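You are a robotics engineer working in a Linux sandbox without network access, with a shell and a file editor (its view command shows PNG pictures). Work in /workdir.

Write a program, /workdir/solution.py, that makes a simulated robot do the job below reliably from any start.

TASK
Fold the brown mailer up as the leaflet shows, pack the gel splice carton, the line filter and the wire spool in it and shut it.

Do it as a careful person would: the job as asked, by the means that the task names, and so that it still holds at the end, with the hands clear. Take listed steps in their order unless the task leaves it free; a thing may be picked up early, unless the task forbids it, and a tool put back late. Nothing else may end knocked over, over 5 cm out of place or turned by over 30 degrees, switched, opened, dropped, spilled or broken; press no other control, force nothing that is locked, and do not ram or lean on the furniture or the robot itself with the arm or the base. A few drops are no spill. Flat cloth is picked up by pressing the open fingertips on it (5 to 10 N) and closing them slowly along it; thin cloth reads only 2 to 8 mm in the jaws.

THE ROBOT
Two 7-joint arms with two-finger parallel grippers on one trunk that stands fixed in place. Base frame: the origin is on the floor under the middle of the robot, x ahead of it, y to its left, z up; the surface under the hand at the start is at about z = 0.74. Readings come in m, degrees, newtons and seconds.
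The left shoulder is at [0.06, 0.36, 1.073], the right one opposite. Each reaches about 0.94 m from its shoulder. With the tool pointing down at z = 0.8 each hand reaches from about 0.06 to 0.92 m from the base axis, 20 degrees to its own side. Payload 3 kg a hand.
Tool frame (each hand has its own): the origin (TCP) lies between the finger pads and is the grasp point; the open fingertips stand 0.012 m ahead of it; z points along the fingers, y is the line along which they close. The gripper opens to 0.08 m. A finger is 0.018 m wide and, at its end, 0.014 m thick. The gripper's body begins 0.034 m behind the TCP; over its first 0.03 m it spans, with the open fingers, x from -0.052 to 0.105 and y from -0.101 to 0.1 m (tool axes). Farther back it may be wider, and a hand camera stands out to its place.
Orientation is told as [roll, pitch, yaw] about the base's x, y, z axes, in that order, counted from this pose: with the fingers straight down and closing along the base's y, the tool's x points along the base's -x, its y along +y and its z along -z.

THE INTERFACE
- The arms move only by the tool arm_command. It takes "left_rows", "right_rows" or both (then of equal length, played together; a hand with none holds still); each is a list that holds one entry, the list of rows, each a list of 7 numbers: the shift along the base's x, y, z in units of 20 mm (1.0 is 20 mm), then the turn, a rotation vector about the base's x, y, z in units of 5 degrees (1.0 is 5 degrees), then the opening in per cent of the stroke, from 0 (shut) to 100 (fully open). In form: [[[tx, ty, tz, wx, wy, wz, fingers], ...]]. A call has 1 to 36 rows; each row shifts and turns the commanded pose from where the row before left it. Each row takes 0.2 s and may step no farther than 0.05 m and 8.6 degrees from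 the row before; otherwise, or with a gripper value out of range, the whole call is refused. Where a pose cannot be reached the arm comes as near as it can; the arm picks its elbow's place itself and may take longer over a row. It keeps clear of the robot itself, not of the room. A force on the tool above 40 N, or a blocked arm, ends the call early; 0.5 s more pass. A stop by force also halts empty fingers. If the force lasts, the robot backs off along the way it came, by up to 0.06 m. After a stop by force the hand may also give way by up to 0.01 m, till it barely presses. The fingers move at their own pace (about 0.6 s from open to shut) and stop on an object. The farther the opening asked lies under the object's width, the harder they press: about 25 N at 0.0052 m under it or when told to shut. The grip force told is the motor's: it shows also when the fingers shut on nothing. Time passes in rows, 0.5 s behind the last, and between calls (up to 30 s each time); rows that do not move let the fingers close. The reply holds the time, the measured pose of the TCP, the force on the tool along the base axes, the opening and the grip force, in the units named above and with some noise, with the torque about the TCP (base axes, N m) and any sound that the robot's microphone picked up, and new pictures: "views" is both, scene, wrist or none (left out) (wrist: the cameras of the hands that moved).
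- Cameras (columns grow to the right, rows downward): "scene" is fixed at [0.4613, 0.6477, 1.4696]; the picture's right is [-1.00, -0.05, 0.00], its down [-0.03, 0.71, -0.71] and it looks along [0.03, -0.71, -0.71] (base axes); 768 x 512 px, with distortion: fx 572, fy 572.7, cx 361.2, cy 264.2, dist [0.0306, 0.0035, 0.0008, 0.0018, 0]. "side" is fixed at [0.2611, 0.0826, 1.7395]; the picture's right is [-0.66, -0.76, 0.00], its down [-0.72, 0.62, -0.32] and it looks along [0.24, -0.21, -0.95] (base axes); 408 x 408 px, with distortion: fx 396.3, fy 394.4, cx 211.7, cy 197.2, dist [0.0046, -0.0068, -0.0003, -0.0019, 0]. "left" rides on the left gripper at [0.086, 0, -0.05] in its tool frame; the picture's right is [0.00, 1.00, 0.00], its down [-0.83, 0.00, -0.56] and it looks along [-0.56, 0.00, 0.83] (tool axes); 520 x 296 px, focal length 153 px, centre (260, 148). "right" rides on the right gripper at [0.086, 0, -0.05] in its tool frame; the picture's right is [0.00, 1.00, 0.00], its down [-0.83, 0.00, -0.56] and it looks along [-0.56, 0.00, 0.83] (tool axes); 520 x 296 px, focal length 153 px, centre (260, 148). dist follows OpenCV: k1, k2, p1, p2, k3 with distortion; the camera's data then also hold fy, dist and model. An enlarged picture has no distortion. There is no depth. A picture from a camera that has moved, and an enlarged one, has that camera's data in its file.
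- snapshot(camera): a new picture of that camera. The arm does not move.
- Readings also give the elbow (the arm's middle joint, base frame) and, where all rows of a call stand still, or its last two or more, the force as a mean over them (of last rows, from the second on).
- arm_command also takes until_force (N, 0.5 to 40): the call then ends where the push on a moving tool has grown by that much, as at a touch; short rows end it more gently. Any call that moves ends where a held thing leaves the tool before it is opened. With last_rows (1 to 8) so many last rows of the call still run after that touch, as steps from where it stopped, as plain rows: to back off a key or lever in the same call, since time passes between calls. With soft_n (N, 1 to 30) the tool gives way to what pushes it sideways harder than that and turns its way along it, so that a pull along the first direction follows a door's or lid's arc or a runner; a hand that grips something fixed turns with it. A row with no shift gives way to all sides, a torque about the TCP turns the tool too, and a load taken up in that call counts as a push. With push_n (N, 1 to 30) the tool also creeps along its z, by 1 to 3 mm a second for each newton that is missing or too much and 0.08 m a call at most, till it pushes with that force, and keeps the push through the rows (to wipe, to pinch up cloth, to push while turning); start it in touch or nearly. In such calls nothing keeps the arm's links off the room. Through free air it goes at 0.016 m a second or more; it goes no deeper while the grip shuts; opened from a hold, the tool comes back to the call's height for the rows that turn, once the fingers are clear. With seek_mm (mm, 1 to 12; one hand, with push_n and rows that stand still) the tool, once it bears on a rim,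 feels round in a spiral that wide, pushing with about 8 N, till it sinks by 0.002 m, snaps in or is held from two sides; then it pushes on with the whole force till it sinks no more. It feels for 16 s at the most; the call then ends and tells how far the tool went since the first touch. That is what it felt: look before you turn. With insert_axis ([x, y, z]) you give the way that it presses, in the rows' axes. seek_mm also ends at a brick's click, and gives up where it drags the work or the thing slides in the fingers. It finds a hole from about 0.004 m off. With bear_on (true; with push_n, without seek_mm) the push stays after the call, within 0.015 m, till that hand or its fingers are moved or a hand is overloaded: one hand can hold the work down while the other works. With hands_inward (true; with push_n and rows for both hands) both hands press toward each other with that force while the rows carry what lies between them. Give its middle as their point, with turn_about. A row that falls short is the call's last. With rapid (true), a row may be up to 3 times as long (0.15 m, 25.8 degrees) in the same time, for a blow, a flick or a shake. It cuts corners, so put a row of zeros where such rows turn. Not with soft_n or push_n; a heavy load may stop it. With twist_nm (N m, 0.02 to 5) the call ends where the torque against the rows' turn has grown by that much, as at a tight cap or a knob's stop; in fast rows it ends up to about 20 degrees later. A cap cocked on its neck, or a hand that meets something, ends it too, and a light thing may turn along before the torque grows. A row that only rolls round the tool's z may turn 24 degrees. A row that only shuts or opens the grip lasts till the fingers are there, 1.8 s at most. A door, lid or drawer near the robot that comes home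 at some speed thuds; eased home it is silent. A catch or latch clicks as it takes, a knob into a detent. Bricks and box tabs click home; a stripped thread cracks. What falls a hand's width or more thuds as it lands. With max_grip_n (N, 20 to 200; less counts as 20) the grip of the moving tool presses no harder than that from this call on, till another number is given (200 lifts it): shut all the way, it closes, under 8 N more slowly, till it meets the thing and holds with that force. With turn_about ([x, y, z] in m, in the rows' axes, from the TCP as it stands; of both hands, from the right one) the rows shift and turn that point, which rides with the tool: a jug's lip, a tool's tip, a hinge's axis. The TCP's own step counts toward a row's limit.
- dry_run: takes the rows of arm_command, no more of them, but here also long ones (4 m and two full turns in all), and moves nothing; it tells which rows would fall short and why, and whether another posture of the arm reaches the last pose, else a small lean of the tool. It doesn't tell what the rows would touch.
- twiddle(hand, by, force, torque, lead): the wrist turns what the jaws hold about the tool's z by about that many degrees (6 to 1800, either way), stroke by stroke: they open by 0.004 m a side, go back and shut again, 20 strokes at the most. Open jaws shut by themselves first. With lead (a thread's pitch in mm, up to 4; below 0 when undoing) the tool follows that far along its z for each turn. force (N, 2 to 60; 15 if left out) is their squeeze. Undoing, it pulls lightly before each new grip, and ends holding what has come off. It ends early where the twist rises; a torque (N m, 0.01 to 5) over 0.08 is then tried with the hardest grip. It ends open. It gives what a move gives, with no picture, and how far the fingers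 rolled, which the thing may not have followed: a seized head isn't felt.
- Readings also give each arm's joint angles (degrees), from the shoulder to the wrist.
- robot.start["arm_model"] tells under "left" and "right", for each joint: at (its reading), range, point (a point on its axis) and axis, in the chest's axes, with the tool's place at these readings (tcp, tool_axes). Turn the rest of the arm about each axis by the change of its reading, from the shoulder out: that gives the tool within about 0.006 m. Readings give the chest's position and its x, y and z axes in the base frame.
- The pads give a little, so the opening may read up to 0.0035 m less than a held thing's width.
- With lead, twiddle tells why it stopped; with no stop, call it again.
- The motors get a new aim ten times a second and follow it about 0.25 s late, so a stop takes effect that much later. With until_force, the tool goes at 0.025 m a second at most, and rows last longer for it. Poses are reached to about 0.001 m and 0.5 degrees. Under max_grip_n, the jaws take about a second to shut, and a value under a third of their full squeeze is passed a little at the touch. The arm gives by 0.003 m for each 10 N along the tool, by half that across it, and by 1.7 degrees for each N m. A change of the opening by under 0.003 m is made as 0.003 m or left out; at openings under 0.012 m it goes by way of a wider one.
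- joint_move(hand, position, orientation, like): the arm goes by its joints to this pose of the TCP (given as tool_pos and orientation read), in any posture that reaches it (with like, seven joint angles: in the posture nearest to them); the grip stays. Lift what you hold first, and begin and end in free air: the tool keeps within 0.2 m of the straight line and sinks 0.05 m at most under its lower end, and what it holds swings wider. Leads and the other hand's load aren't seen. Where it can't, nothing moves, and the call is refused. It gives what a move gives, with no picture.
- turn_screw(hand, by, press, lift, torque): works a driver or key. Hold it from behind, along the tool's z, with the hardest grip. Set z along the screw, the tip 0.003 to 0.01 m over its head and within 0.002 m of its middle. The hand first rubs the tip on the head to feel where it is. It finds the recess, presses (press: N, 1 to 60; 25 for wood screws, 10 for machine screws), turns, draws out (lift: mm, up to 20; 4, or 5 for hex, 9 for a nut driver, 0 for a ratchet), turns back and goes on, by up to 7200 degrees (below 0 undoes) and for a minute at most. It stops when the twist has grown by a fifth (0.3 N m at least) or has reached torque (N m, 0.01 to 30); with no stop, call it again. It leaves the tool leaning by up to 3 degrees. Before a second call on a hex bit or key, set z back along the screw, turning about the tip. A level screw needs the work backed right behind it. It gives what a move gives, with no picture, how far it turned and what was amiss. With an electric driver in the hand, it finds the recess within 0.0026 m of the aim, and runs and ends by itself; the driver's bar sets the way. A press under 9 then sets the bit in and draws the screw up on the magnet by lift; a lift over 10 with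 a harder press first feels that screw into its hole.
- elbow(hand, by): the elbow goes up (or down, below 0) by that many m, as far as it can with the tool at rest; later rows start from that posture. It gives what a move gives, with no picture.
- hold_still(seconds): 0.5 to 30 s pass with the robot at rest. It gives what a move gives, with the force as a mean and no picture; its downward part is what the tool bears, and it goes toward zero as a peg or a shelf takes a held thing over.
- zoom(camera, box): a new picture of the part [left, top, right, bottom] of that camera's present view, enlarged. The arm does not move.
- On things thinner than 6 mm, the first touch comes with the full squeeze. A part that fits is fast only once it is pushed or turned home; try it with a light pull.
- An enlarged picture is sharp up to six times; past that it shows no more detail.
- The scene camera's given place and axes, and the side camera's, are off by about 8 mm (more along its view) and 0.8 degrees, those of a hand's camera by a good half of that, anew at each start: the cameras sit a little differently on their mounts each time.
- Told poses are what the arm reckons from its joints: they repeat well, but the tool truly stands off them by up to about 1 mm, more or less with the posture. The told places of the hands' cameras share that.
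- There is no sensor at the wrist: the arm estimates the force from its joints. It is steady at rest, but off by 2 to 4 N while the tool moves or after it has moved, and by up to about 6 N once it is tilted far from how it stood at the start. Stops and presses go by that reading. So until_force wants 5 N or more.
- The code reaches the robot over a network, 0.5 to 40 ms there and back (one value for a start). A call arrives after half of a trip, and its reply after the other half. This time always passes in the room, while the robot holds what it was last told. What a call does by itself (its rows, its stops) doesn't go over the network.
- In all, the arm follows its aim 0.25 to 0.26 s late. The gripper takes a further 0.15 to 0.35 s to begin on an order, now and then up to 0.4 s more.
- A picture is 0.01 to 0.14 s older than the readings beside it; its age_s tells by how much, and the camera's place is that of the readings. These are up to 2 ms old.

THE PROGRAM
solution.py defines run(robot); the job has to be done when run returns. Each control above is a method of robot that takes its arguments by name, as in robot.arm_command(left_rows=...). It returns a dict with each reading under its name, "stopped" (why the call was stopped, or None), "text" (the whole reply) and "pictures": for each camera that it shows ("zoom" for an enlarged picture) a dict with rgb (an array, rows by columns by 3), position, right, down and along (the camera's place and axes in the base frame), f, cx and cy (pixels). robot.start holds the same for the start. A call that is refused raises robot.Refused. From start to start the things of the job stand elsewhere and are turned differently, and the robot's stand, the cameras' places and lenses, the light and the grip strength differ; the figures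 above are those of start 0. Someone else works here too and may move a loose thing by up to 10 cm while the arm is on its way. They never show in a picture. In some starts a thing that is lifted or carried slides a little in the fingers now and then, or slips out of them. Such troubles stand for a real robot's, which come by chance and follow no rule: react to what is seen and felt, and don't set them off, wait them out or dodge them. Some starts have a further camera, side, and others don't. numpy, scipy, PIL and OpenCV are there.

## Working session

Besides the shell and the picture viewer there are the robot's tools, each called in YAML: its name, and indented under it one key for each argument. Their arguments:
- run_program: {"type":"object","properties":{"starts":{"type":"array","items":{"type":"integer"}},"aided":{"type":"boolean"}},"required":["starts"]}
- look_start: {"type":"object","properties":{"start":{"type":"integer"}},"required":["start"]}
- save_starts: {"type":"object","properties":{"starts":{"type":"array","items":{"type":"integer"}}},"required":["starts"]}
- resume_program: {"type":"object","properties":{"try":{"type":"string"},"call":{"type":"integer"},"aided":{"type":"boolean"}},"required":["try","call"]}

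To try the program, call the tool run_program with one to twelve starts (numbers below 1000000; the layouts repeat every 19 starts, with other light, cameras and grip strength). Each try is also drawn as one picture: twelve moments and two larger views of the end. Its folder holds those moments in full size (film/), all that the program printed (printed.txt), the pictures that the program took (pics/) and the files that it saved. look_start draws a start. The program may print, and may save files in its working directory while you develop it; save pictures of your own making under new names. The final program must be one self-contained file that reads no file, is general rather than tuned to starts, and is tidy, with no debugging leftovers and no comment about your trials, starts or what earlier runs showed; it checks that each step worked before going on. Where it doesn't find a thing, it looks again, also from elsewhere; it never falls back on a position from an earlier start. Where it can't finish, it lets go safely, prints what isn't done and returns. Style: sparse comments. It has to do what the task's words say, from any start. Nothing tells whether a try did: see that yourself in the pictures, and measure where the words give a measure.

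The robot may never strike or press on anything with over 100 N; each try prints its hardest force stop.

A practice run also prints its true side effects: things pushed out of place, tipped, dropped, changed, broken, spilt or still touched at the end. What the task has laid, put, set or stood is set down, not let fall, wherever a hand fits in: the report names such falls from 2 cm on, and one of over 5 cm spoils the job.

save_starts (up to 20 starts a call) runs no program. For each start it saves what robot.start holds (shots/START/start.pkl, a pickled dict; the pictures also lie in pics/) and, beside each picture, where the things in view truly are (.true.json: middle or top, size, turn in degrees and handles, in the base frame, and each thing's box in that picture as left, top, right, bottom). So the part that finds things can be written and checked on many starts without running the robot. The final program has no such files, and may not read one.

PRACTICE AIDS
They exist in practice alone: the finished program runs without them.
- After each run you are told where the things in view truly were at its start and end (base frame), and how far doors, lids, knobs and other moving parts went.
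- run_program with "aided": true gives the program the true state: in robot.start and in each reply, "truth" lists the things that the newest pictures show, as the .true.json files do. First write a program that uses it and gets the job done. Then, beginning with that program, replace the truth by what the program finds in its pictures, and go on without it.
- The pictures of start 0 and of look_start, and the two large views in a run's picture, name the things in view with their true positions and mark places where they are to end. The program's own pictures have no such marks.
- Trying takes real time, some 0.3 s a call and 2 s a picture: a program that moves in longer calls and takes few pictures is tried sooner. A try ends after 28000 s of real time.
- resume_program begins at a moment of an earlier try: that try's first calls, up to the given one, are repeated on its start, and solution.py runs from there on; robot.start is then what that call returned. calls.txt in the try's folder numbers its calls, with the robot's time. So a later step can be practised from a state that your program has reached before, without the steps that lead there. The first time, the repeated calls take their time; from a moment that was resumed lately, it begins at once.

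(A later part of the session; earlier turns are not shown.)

resume_program:
  try: "024_start4"
  call: 72
  aided: true

```text
start 4: the program ran to its end; ended at 146 s after 37 calls; force stops 0; side effects: mailer front is still touched; mailer right inner is still touched; mailer right roll is still touched; picture: runs/027_start4/film.png
truly, at the start (base frame, m): brown mailer middle [0.464, 0.012, 0.741], turned -88.0 degrees; gel splice carton middle [0.421, -0.313, 0.748], turned -17.0 degrees; brown mailer inside top [0.468, 0.012, 0.743], turned -88.0 degrees; line filter middle [0.62, -0.296, 0.749], turned -141.0 degrees; wire spool middle [0.692, 0.205, 0.748], turned -13.0 degrees; brown mailer left lid wing middle [0.629, 0.118, 0.741], turned to 0.0 degrees (shut 90.0, open 0.0); brown mailer left back ear middle [0.544, 0.122, 0.741], turned to 0.0 degrees (shut 90.0, open 0.0); brown mailer right inner wall middle [0.469, -0.183, 0.741], turned to -0.0 degrees (shut 90.0, open 0.0); brown mailer left inner wall middle [0.458, 0.207, 0.741], turned to -0.0 degrees (shut 90.0, open 0.0); brown mailer left wall top middle [0.459, 0.171, 0.741], turned to -0.0 degrees (shut 90.0, open 0.0); brown mailer lid middle [0.632, 0.017, 0.741], turned to -0.0 degrees (shut 90.0, open 0.0); leaflet middle [0.918, 0.078, 0.873], turned -87.0 degrees; brown mailer left outer wall middle [0.46, 0.134, 0.741], turned to -0.0 degrees (shut 90.0, open 0.0); brown mailer tuck flap middle [0.712, 0.019, 0.741], turned to -0.0 degrees (shut 90.0, open 0.0); brown mailer right wall top middle [0.468, -0.147, 0.741], turned to -0.0 degrees (shut 90.0, open 0.0); splice tray middle [0.685, 0.475, 0.745], turned -1.0 degrees
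truly, at the end (base frame, m): brown mailer middle [0.446, 0.012, 0.741], turned -88.0 degrees; gel splice carton middle [0.421, -0.313, 0.748], turned -17.0 degrees; brown mailer inside top [0.45, 0.012, 0.743], turned -88.0 degrees; line filter middle [0.62, -0.296, 0.749], turned -141.0 degrees; wire spool middle [0.692, 0.205, 0.748], turned -13.0 degrees; brown mailer right outer wall middle [0.448, -0.077, 0.775], turned to 88.9 degrees (shut 90.0, open 0.0); brown mailer right inner wall middle [0.448, -0.061, 0.78], turned to 97.1 degrees (shut 90.0, open 0.0); brown mailer right front ear middle [0.406, -0.075, 0.78], turned to 89.0 degrees (shut 90.0, open 0.0); brown mailer right wall top middle [0.448, -0.074, 0.81], turned to 66.0 degrees (shut 90.0, open 0.0); brown mailer left front ear middle [0.379, 0.118, 0.771], turned to -0.0 degrees (shut 90.0, open 0.0); brown mailer front wall middle [0.382, 0.01, 0.772], turned to 68.3 degrees (shut 90.0, open 0.0); brown mailer left outer wall middle [0.442, 0.134, 0.742], turned to 0.1 degrees (shut 90.0, open 0.0); brown mailer right back ear middle [0.533, -0.093, 0.742], turned to 0.5 degrees (shut 90.0, open 0.0); brown mailer left wall top middle [0.44, 0.171, 0.742], turned to 0.7 degrees (shut 90.0, open 0.0); brown mailer back wall middle [0.531, 0.015, 0.741], turned to -0.0 degrees (shut 90.0, open 0.0); brown mailer left inner wall middle [0.439, 0.207, 0.742], turned to -0.0 degrees (shut 90.0, open 0.0)
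truly, parts that move: brown mailer left lid wing turns from 90 (shut) to 0 (open) degrees: 0 at the start, 0 to 0 on the way, 0 at the end; brown mailer left back ear turns from 90 (shut) to 0 (open) degrees: 0 at the start, 0 to 0 on the way, 0 at the end; brown mailer right inner wall turns from 90 (shut) to 0 (open) degrees: -0 at the start, -0 to 111.7 on the way, 97.1 at the end; brown mailer left inner wall turns from 90 (shut) to 0 (open) degrees: -0 at the start, -0 to -0 on the way, -0 at the end; brown mailer left wall top turns from 90 (shut) to 0 (open) degrees: -0 at the start, -0 to 1.2 on the way, 0.7 at the end; brown mailer lid turns from 90 (shut) to 0 (open) degrees: -0 at the start, -0 to -0 on the way, -0 at the end; brown mailer left outer wall turns from 90 (shut) to 0 (open) degrees: -0 at the start, -0 to 0.6 on the way, 0.1 at the end; brown mailer tuck flap turns from 90 (shut) to 0 (open) degrees: -0 at the start, -0 to -0 on the way, -0 at the end
rel [ 2.9 -0.9  1.5] [77.4 -6.7 44.6] 0.0383 0.9 FW=62 LWT=1 RFE=88 RIW=56 ROW=88 RWT=84 | box [ 1. -0.  1.] yaw -88.0 tilt 0
w12 [0.4 0.1 6. ] [82.8 -5.3 43.3] 0.0145 16.4 FW=62 LWT=1 RFE=91 RIW=98 ROW=90 RWT=74 | box [1.1 2.  1. ] yaw -88.0 tilt 0
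56 [0.7 3.2 4.7] [-70.8 -82.4  50. ] 0.0029 39.0 FW=59 LWT=1 RFE=90 RIW=104 ROW=90 RWT=70 | box [0.1 2.  3. ] yaw -88.0 tilt 2
62 [ 0.6 -0.   0.4] [-71.4 -77.7  52.1] 0.0029 39.5 FW=61 LWT=1 RFE=89 RIW=105 ROW=90 RWT=70 | box [0.1 2.  1. ] yaw -88.0 tilt 0
STOP stopped in row 3 (right hand): the held thing left the tool; the comma
68 [-1.6 -1.2 -1. ] [-72.5 -72.5  54.8] 0.0029 39.1 FW=67 LWT=1 RFE=89 RIW=112 ROW=90 RWT=68 | box [-0.9  2.   2. ] yaw -88.0 tilt 0
74 [ 0.8 -3.9  4. ] [-72.  -66.9  59. ] 0.0031 38.8 BW=2 FW=68 LWT=1 RFE=89 RIW=107 ROW=90 RWT=70 | box [0.1 4.  3. ] yaw -89.0 tilt 2
80 [-1.2 -3.7  8.8] [-73.3 -61.1  61. ] 0.0044 39.1 BW=3 FW=69 LWT=1 RFE=89 RIW=108 ROW=90 RWT=69 | box [0.2 7.  4. ] yaw -90.0 tilt 3
86 [-4.5 -4.8  8.6] [-74.2 -55.   62.4] 0.0062 39.3 BW=3 FW=69 LWT=1 RFE=89 RIW=108 ROW=90 RWT=68 | box [ 1.3 10.   4. ] yaw -91.0 tilt 3
90 [-6.  -6.2  9.6] [-74.2 -50.8  62.2] 0.0077 38.9 BW=3 FW=70 LWT=1 RFE=89 RIW=109 ROW=90 RWT=68 | box [ 1.4 12.   4. ] yaw -93.0 tilt 3
let go [ 0.3  1.1 -0.8] [-71.9 -50.8  59.4] 0.0396 0.0 BW=1 FW=70 LWT=1 RFE=89 RIW=109 ROW=90 RWT=66 | box [0.2 6.  3. ] yaw -88.0 tilt 1
w20 [ 0.9 -1.4  1.3] [84.8 -3.9 40. ] 0.0198 1.0 FW=69 LWT=1 RFE=89 RIW=102 ROW=89 RWT=65 | box [4.2 6.9 2. ] yaw -88.0 tilt 0
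w9.5 [ 1.1 -1.3  1.3] [84.8 -3.9 39.9] 0.0103 3.3 FW=69 LWT=1 RFE=89 RIW=112 ROW=90 RWT=67 | box [0.2 7.  2. ] yaw -88.0 tilt 0
14 [ 0.4 -2.2 15.4] [84.7 -3.5 38.5] 0.0106 3.7 FW=69 LWT=1 RFE=89 RIW=112 ROW=90 RWT=66 | box [0.2 7.  1. ] yaw -88.0 tilt 0
20 [ 1.1 -4.6 21. ] [84.7 -3.2 38.1] 0.0106 3.8 FW=69 LWT=1 RFE=89 RIW=110 ROW=90 RWT=68 | box [0.2 7.  1. ] yaw -88.0 tilt 0
28 [ 2.3 -7.2 29.7] [84.5 -2.9 37.8] 0.0108 4.6 FW=68 LWT=1 RFE=89 RIW=108 ROW=90 RWT=70 | box [0.2 7.  1. ] yaw -88.0 tilt 0
free [-0.9 -1.4  2.3] [84.5 -2.7 38.7] 0.0326 0.1 FW=68 LWT=1 RFE=89 RIW=97 ROW=89 RWT=66 | box [1.3 8.  1. ] yaw -88.0 tilt 0
```

```bash
cd /workdir; cat > dev/topview.py <<'EOF'
import pickle,numpy as np,cv2,sys
def project(c,P):
    d=P-np.array(c['position']); z=d@c['along']; x=d@c['right']/z; y=d@c['down']/z
    if c.get('dist') is not None:
        k1,k2,p1,p2,k3=c['dist']; r=x*x+y*y; g=1+k1*r+k2*r*r+k3*r**3
        x,y=x*g+2*p1*x*y+p2*(r+2*x*x),y*g+p1*(r+2*y*y)+2*p2*x*y
    return c['cx']+c['f']*x-.5,c['cy']+c.get('fy',c['f'])*y-.5,z
I=[]
for i in range(19):
    s=pickle.load(open(f'shots/{i}/start.pkl','rb')); c=s['pictures']['scene']
    Y,X=np.meshgrid(np.arange(0.6,-0.6,-0.004),np.arange(1.0,0.0,-0.004))
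    u,v,z=project(c,np.dstack([X,Y,X*0+0.74]))
    im=cv2.remap(c['rgb'],u.astype('f4'),v.astype('f4'),1)[...,::-1].copy()
    for x in(0.1,0.2,0.3,0.4): cv2.line(im,(0,int((1-x)/0.004)),(300,int((1-x)/0.004)),(0,0,255),1)
    cv2.putText(im,str(i),(3,16),0,0.6,(0,255,255),2); I.append(im)
I.append(I[0]*0)
cv2.imwrite('out/s.png',np.vstack([np.hstack(I[i:i+5]) for i in range(0,20,5)]))
EOF
python3 dev/topview.py
```

```text
(no output)
```

View /workdir/out/s.png

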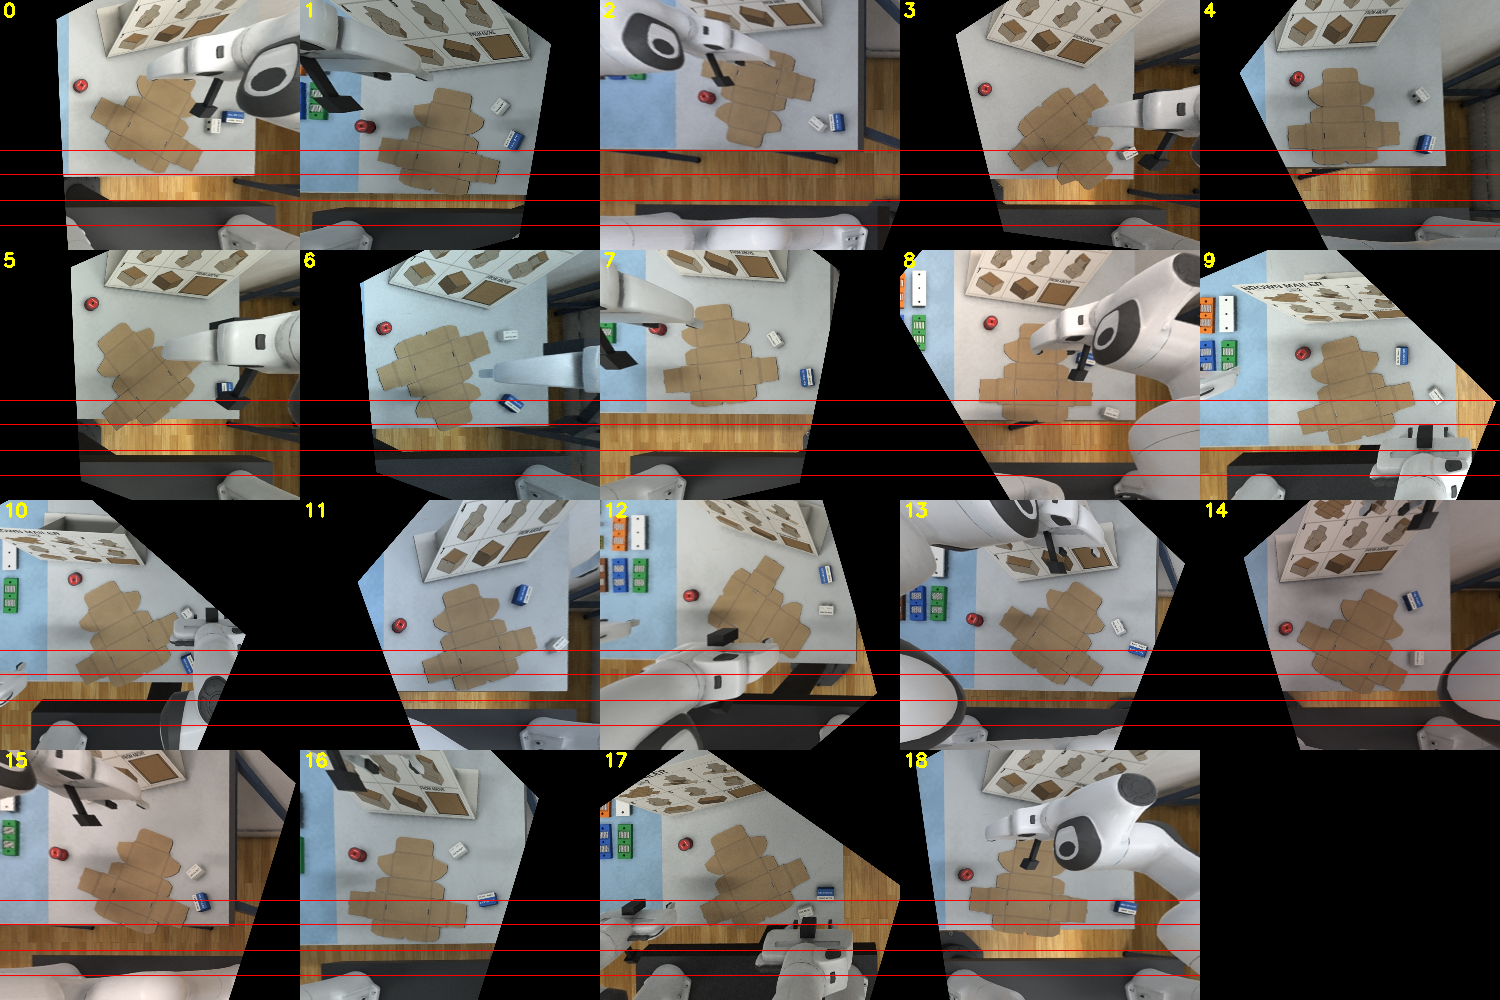

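```bash
cd /workdir; ls; ls dev; cat dev/lib0.py
```

```text
dev
out
pics
runs
shots
solution.py
start0
e1.py
e10.py
e11.py
e12.py
e2.py
e3.py
e4.py
e5.py
e6.py
e7.py
e8.py
e9.py
geo.py
lib0.py
sheet.py
topview.py
v1.py
import numpy as np, cv2, pickle, time
from scipy.spatial.transform import Rotation as Rot
np.set_printoptions(precision=4,suppress=True,linewidth=160)
R0=np.diag([-1.,1.,-1.])
def rv(v): return Rot.from_rotvec(np.radians(v)).as_matrix()
def rpy(r,p,y): return Rot.from_euler('xyz',[r,p,y],degrees=True).as_matrix()@R0
class Abort(Exception): pass
def run(robot):
    try: main(robot)
    except Abort: print('ABORT')
class Bot:
    def __init__(s,robot):
        s.r=robot; s.last=robot.start; s.g={h:min(100,s.last[h+'_width']/0.0008) for h in('left','right')}
        s.cmd={h:s.pose(h) for h in('left','right')}
    def pose(s,h): return np.array(s.last[h+'_tool_pos']),rpy(*s.last[h+'_orientation'])
    def rows(s,h,wps,v,w):
        p,R=s.cmd[h]; out=[]
        for wp in wps:
            q=p if wp[0] is None else np.array(wp[0],float); Q=R if len(wp)<2 or wp[1] is None else wp[1]
            if len(wp)>2 and wp[2] is not None: s.g[h]=wp[2]
            d=q-p; r=Rot.from_matrix(Q@R.T).as_rotvec(degrees=True)
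            n=max(1,int(np.ceil(max(np.linalg.norm(d)/v,np.linalg.norm(r)/w)-1e-6)))
            out+=[[*(d/n/0.02),*(r/n/5),s.g[h]]]*n
            p,R=q,Q
        s.cmd[h]=(p,R)
        return [[float(x) for x in r] for r in out]
    def go(s,left=None,right=None,v=0.04,w=8,views=None,**kw):
        rows={h:s.rows(h,x,v,w) for h,x in(('left',left),('right',right)) if x}
        n=max(map(len,rows.values()))
        for h in rows: rows[h]+=[[0.]*6+[s.g[h]]]*(n-len(rows[h]))
        for i in range(0,n,36):
            a={h+'_rows':[rows[h][i:i+36]] for h in rows}
            if views and i+36>=n: a['views']=views
            s.last=s.r.arm_command(**a,**kw)
            bad='out of reach' in s.last['text']
            for l in s.last['text'].split('\n'):
                if any(k in l for k in('sound','hear','short','click','thud')): print('   !!',l[:160])
            if s.last['stopped'] or 'push_n' in kw or bad:
                if s.last['stopped']: print('STOP',s.last['stopped'][:70])
                for h in rows:
                    p,R=s.pose(h); f=np.array(s.last[h+'_contact_force']); z=R[:,2]
                    s.cmd[h]=(p-0.00015*(f+z*(z@f)),R)
                if bad or (s.last['stopped'] and 'limit' in s.last['stopped']): raise Abort()
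                break
        return s.last
    def show(s,tag,hs=('left','right')):
        L=s.last
        print(tag,'t',L['time_s'],*[f"| {h[0]} {L[h+'_tool_pos']} {L[h+'_orientation']} F{L[h+'_contact_force']} w{L[h+'_width']}" for h in hs])
    def zoom_at(s,cam,P,size,pic=None):
        if cam in('scene','side'):
            s.cams=getattr(s,'cams',{})
            if cam not in s.cams: s.cams[cam]=(s.r.start.get('pictures') or {}).get(cam) or s.r.snapshot(camera=cam)['pictures'][cam]
            c=s.cams[cam]
        else:
            p,R=s.pose(cam)
            c=dict(position=p+R@[0.086,0,-0.05],right=R@[0,1,0],down=R@[-0.826,0,-0.563],along=R@[-0.563,0,0.826],f=153.2,cx=260,cy=148)
        W,H={'scene':(768,512),'side':(408,408)}.get(cam,(520,296))
        d=np.array(P)-c['position']; z=d@c['along']
        u=c['cx']+c['f']*(d@c['right'])/z; v=c['cy']+c['f']*(d@c['down'])/z
        a=min(W/2,c['f']*size/z/2); b=a*H/W
        u=np.clip(u,a,W-a); v=np.clip(v,b,H-b)
        r=s.r.zoom(camera=cam,box=[int(u-a),int(v-b),int(u+a),int(v+b)])
        s.zl=r
        return r['pictures']['zoom']
def things(r): return {t['name'].replace('brown mailer ',''):t for t in r.get('truth') or []}
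def unit(v): v=np.array(v,float); return v/np.linalg.norm(v)
class Frame:
    def __init__(s,c,yaw,z=0.74):
        s.o=np.array([c[0],c[1],z]); s.R=rv([0,0,yaw])
    def p(s,x,y,z): return s.o+s.R@np.array([x,y,z])/1000
    def loc(s,P): return np.round(s.R.T@(np.array(P)-s.o)*1000,1)
    def ori(s,cam,lean=0,roll=0):
        # cam: heading of the camera side (deg, 0 = +x); lean>0 tips the body toward the camera side; roll about tool x
        return s.R@rv([0,0,cam])@rv([0,lean,0])@rv([roll,0,0])@np.diag([1.,-1,-1])
    def at(s,P,R,tip=(0,0,12),g=None): return (s.p(*P)-R@np.array(tip)/1000,R,g)
def mailer_frame(T):
    m=T['brown mailer']; c=np.array(m['centre'][:2]); a=m['yaw']
    if 'tuck flap' in T and abs(T['lid']['now'] if 'lid' in T else 0)<1 and abs(T['back wall']['now'] if 'back wall' in T else 0)<1 and abs(T['tuck flap']['now'])<1:
        d=np.array(T['tuck flap']['centre'][:2])-c; a=np.degrees(np.arctan2(d[1],d[0]))-90
    return Frame(c,a)
def short(n): return ''.join(w[0] for w in n.split()).upper() if ' ' in n else n
def state(r,F=None):
    T=things(r); m=T.get('brown mailer')
    s=' '.join(f"{short(n)}={t['now']:.0f}" for n,t in sorted(T.items()) if 'now' in t and abs(t['now'])>0.6)
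    if m: s+=f" | box {F.loc(m['centre']) if F else m['centre']} yaw {m['yaw']} tilt {m['tilt']}"
    return s
def sd(a): return np.sin(np.radians(a))
def cd(a): return np.cos(np.radians(a))
def uo(F,u,c):
    z=-unit(u); x=np.array(c,float); x=unit(x-z*(x@z)); return F.R@np.c_[x,np.cross(z,x),z]
def e2(a): return np.array([cd(a),sd(a)])
def astride(t1,psi,rho,w):
    H1=np.array([88.3,1.5]); H2=H1+66.9*e2(t1); H3=H2+6.9*e2((t1+psi)/2)
    u=np.array([sd(rho),cd(rho)]); l=np.array([cd(rho),-sd(rho)])
    n1,n3=e2(t1-90),e2(psi-90)
    A=[-12*u+k*l for k in(w/2,w/2+14)]; B=[-12*u-k*l for k in(w/2,w/2+14)]
    a=min(A,key=lambda p:p@n1); b=min(B,key=lambda p:p@n3)
    T=np.linalg.solve([n1,n3],[n1@(H1-a)+1.5,n3@(H3-b)+1.5])
    return T,dict(rA=(T+a-H1)@e2(t1),sB=(T+b-H3)@e2(psi),low=(T+34*u+100*l)[1],left=(T+34*u-100*l),apex=((H2+H3)/2-T)@u+5,tip=H3+66*e2(psi))
def astride(t1,psi,rho,s,w=None):
    H1=np.array([88.3,1.5]); H2=H1+66.9*e2(t1); H3=H2+6.9*e2((t1+psi)/2)
    u=np.array([sd(rho),cd(rho)]); l=np.array([cd(rho),-sd(rho)])
    n1,n3=e2(t1-90),e2(psi-90)
    B=H3+s*e2(psi)+1.5*n3+(14*l if l@n3>0 else 0)
    if w is None: w=(n1@(H1-B)+1.5)/(n1@l)
    T=B+w/2*l+12*u
    return T,w,dict(rA=(B+w*l-H1)@e2(t1),low=(T+34*u+100*l)[1],left=(T+34*u-100*l),apex=((H2+H3)/2-B)@u+4,tip=H3+66*e2(psi))
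```

```bash
cd /workdir; for f in e6 e8 e9 e11; do echo "#### $f"; cat dev/$f.py; done
```

```text
#### e6
def main(robot):
    b=Bot(robot); T=things(robot.start); F=mailer_frame(T)
    def frc(h='right'): return np.round(F.R.T@np.array(b.last[h+'_contact_force']),1)
    def look(tag):
        b.zoom_at('scene',F.p(0,-40,40),0.4); print(tag,frc(),F.loc(b.pose('right')[0]),state(b.zl,F))
    RL=F.ori(89,24); RR=F.ori(-90,0)
    b.go(left=[F.at((-120,20,200),F.ori(180),g=30),F.at((0,20,100),RL),F.at((0,20,8),RL)],right=[F.at((0,-200,150),RR,g=0)])
    b.go(left=[(None,)]*8,push_n=10,bear_on=True); b.show('d')
    p=b.cmd['left'][0]
    b.go(left=[(p-F.R[:,1]*0.024,)],v=0.004); print(frc('left'),F.loc(b.pose('left')[0])); look('dragged')
    F.o[:2]=things(b.zl)['brown mailer']['centre'][:2]
    b.go(left=[(None,)]*4,push_n=22,bear_on=True)
    def arc(a,r,x=30): return (x,-51.5-r*np.cos(np.radians(a)),r*np.sin(np.radians(a)))
    def P(a,r,lean): return F.at(arc(a,r),F.ori(-90,lean),tip=(-9,0,12))
    b.go(right=[P(10,85,25),P(-14,80,25),P(-14,64,25),P(-7,63,25),P(0,62,25),P(10,61,30)])
    for top in (20,45,70,90,110):
        b.go(right=[P(a,58,min(max(a,30),55)) for a in list(range(10,top,10))+[top]]); look(top)
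        b.go(right=[P(a,58,min(max(a,30),55)) for a in list(range(top,0,-10))+[3]]); look('rel')
    robot.hold_still(seconds=20); look('later')
#### e8
def main(robot):
    b=Bot(robot); F=Frame([0.4435,0.011],-88.4)
    def frc(h='right'): return np.round(F.R.T@np.array(b.last[h+'_contact_force']),1)
    def look(tag,h='right',P=(40,-10,40)):
        b.zoom_at('scene',F.p(*P),0.45); print(tag,frc(h),F.loc(b.pose(h)[0]),b.last[h+'_width'],state(b.zl,F))
    def fw(a,r,x,lean,g):
        d=np.array([0,-cd(a),sd(a)]); u=d*cd(lean)+np.array([-1,0,0])*sd(lean)
        return (F.p(*(np.array([x,-51.5,1.5])+r*d)),uo(F,u,(-1,0,0)),g)
    b.go(right=[F.at((30,-150,20),F.ori(-90,30)),F.at((250,-100,150),F.ori(-90,0))])
    b.go(left=[F.at((0,10,110),F.ori(89,24),g=50),fw(58,100,-40,0,50),fw(57,60,-40,0,50)])
    b.go(left=[(None,None,0)]*3); look('pinched','left')
    b.go(left=[fw(a,60,-40,0,0) for a in list(range(60,130,6))+[130]]); look('over','left')
    b.go(left=[fw(a,60,-40,0,0) for a in list(range(124,66,-6))]); b.go(left=[(None,None,40)]*3); look('rel','left')
    b.go(left=[fw(70,57,-50,30,40)]); b.go(left=[(None,None,0)]*3)
    b.go(left=[fw(a,57,-50,30,0) for a in (76,82)]); look('held','left')
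    def ear(e,a=82,l=32,r=40):
        d=np.array([0,-cd(a),sd(a)]); n=np.array([0,sd(a),cd(a)]); X=np.array([1.,0,0])
        t=X*cd(e)+n*sd(e); o=X*sd(e)-n*cd(e)
        off=1.5+9*abs(o[0])+14*abs(o@n)
        return F.at(np.array([85,-51.5,1.5])+r*d+l*t+off*o,uo(F,d,(1,0,0)),g=0)
    b.go(right=[ear(-15,r=100),ear(-15)])
    b.go(right=[ear(e) for e in range(-5,166,10)]); look('ear165')
    b.go(right=[ear(170)]); look('ear170')
    b.go(right=[ear(e) for e in (160,145,130,115,100,85,75)]+[ear(75,r=100)]); look('rel')
#### e9
def main(robot):
    b=Bot(robot); F=Frame([0.438,0.010],-88.6); b.g['left']=0
    def frc(h='right'): return np.round(F.R.T@np.array(b.last[h+'_contact_force']),1)
    def look(tag,h='right',P=(80,-10,40)):
        b.zoom_at('scene',F.p(*P),0.45); print(tag,frc(h),F.loc(b.pose(h)[0]),b.last[h+'_width'],state(b.zl,F))
    p0,Q0=b.cmd['left']
    def tilt(a):
        M=F.R@rv([0,-a,0])@F.R.T; c=F.p(-88,0,0); return (c+M@(p0-c),M@Q0)
    def ori(rho): return uo(F,(sd(rho),0,cd(rho)),(0,-1,0))
    def tip(x,z,rho,g=0): return F.at((x,-5,z),ori(rho),g=g)
    def st(*a):
        T,w,d=astride(*a); return (F.p(T[0],-5,T[1]),ori(a[2]),float(np.clip(w/0.8,0,100)))
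    b.go(right=[F.at((200,-40,130),F.ori(0)),tip(262,60,20),tip(258,14,20)])
    b.go(left=[tilt(4),tilt(8)],w=2); look('tilt','left')
    b.go(right=[tip(236,14,20)],v=0.01); look('touch')
    b.go(left=[tilt(4),tilt(0)],right=[tip(232,26,22),tip(226,38,24)],w=2,v=0.006); look('down')
    b.go(right=[tip(210,60,26),st(25,75,30,54,0)],v=0.015); look('c1')
    for a in [(45,100,40,54,40),(53,120,45,54,70),(60,140,52,54),(70,160,50,52),(80,178,44,50),(86,195,35,48),(88,212,26,45),(90,230,18,42),(90,250,10,40),(90,262,4,38),(90,270,0,38)]:
        b.go(right=[st(*a),(None,),(None,)],v=0.01,w=4); look(a)
    b.go(right=[(None,None,0)]*4); look('squeeze')
    b.go(right=[(None,None,40)]*4); look('open')
    b.go(right=[tip(85,120,0,40)]); b.go(left=[(None,None,40)]*4); look('free')
#### e11
def main(robot):
    b=Bot(robot); F=Frame([0.438,0.013],-88.2); b.g['left']=0
    def frc(h='right'): return np.round(F.R.T@np.array(b.last[h+'_contact_force']),1)
    def look(tag,h='right',P=(80,-10,40)):
        b.zoom_at('scene',F.p(*P),0.45); print(tag,frc(h),F.loc(b.pose(h)[0]),b.last[h+'_width'],b.last[h+'_grasp_force'],state(b.zl,F))
    def ori(rho): return uo(F,(sd(rho),0,cd(rho)),(0,-1,0))
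    def tip(x,z,rho,g=0): return F.at((x,-5,z),ori(rho),g=g)
    def st(*a):
        T,w,d=astride(*a); return (F.p(T[0],-5,T[1]),ori(a[2]),float(np.clip(w/0.8,0,100)))
    def fw(a,r,x,lean,g):
        d=np.array([0,-cd(a),sd(a)]); u=d*cd(lean)+np.array([-1,0,0])*sd(lean)
        return (F.p(*(np.array([x,-50.5,1.5])+r*d)),uo(F,u,(-1,0,0)),g)
    b.go(left=[(None,None,30)]*4); b.go(left=[fw(63,58,-72,42,30)]); look('rel')
    for a in [(90,250,10,40),(90,262,4,38)]:
        b.go(right=[st(*a),(None,),(None,)],v=0.01,w=4)
    b.go(right=[tip(83.5,30,0,12/0.8)]+[(None,)]*6); look('w12')
    b.go(left=[(None,None,0)]*4)
    for a in (56,62,68,74,80,86,90):
        b.go(left=[fw(a,58,-72,42,0),(None,)],w=4); look(a,'left')
    b.go(left=[(None,None,50)]*4); look('let go','left')
    b.go(right=[tip(84.5,28,0,20/0.8)]+[(None,)]*4); look('w20')
    b.go(right=[tip(84.5,28,0,9.5/0.8)]+[(None,)]*6); look('w9.5')
    for n in (14,20,28):
        b.go(right=[(None,)]*8,push_n=n); look(n)
    b.go(right=[(None,None,40)]*4); look('free')
```

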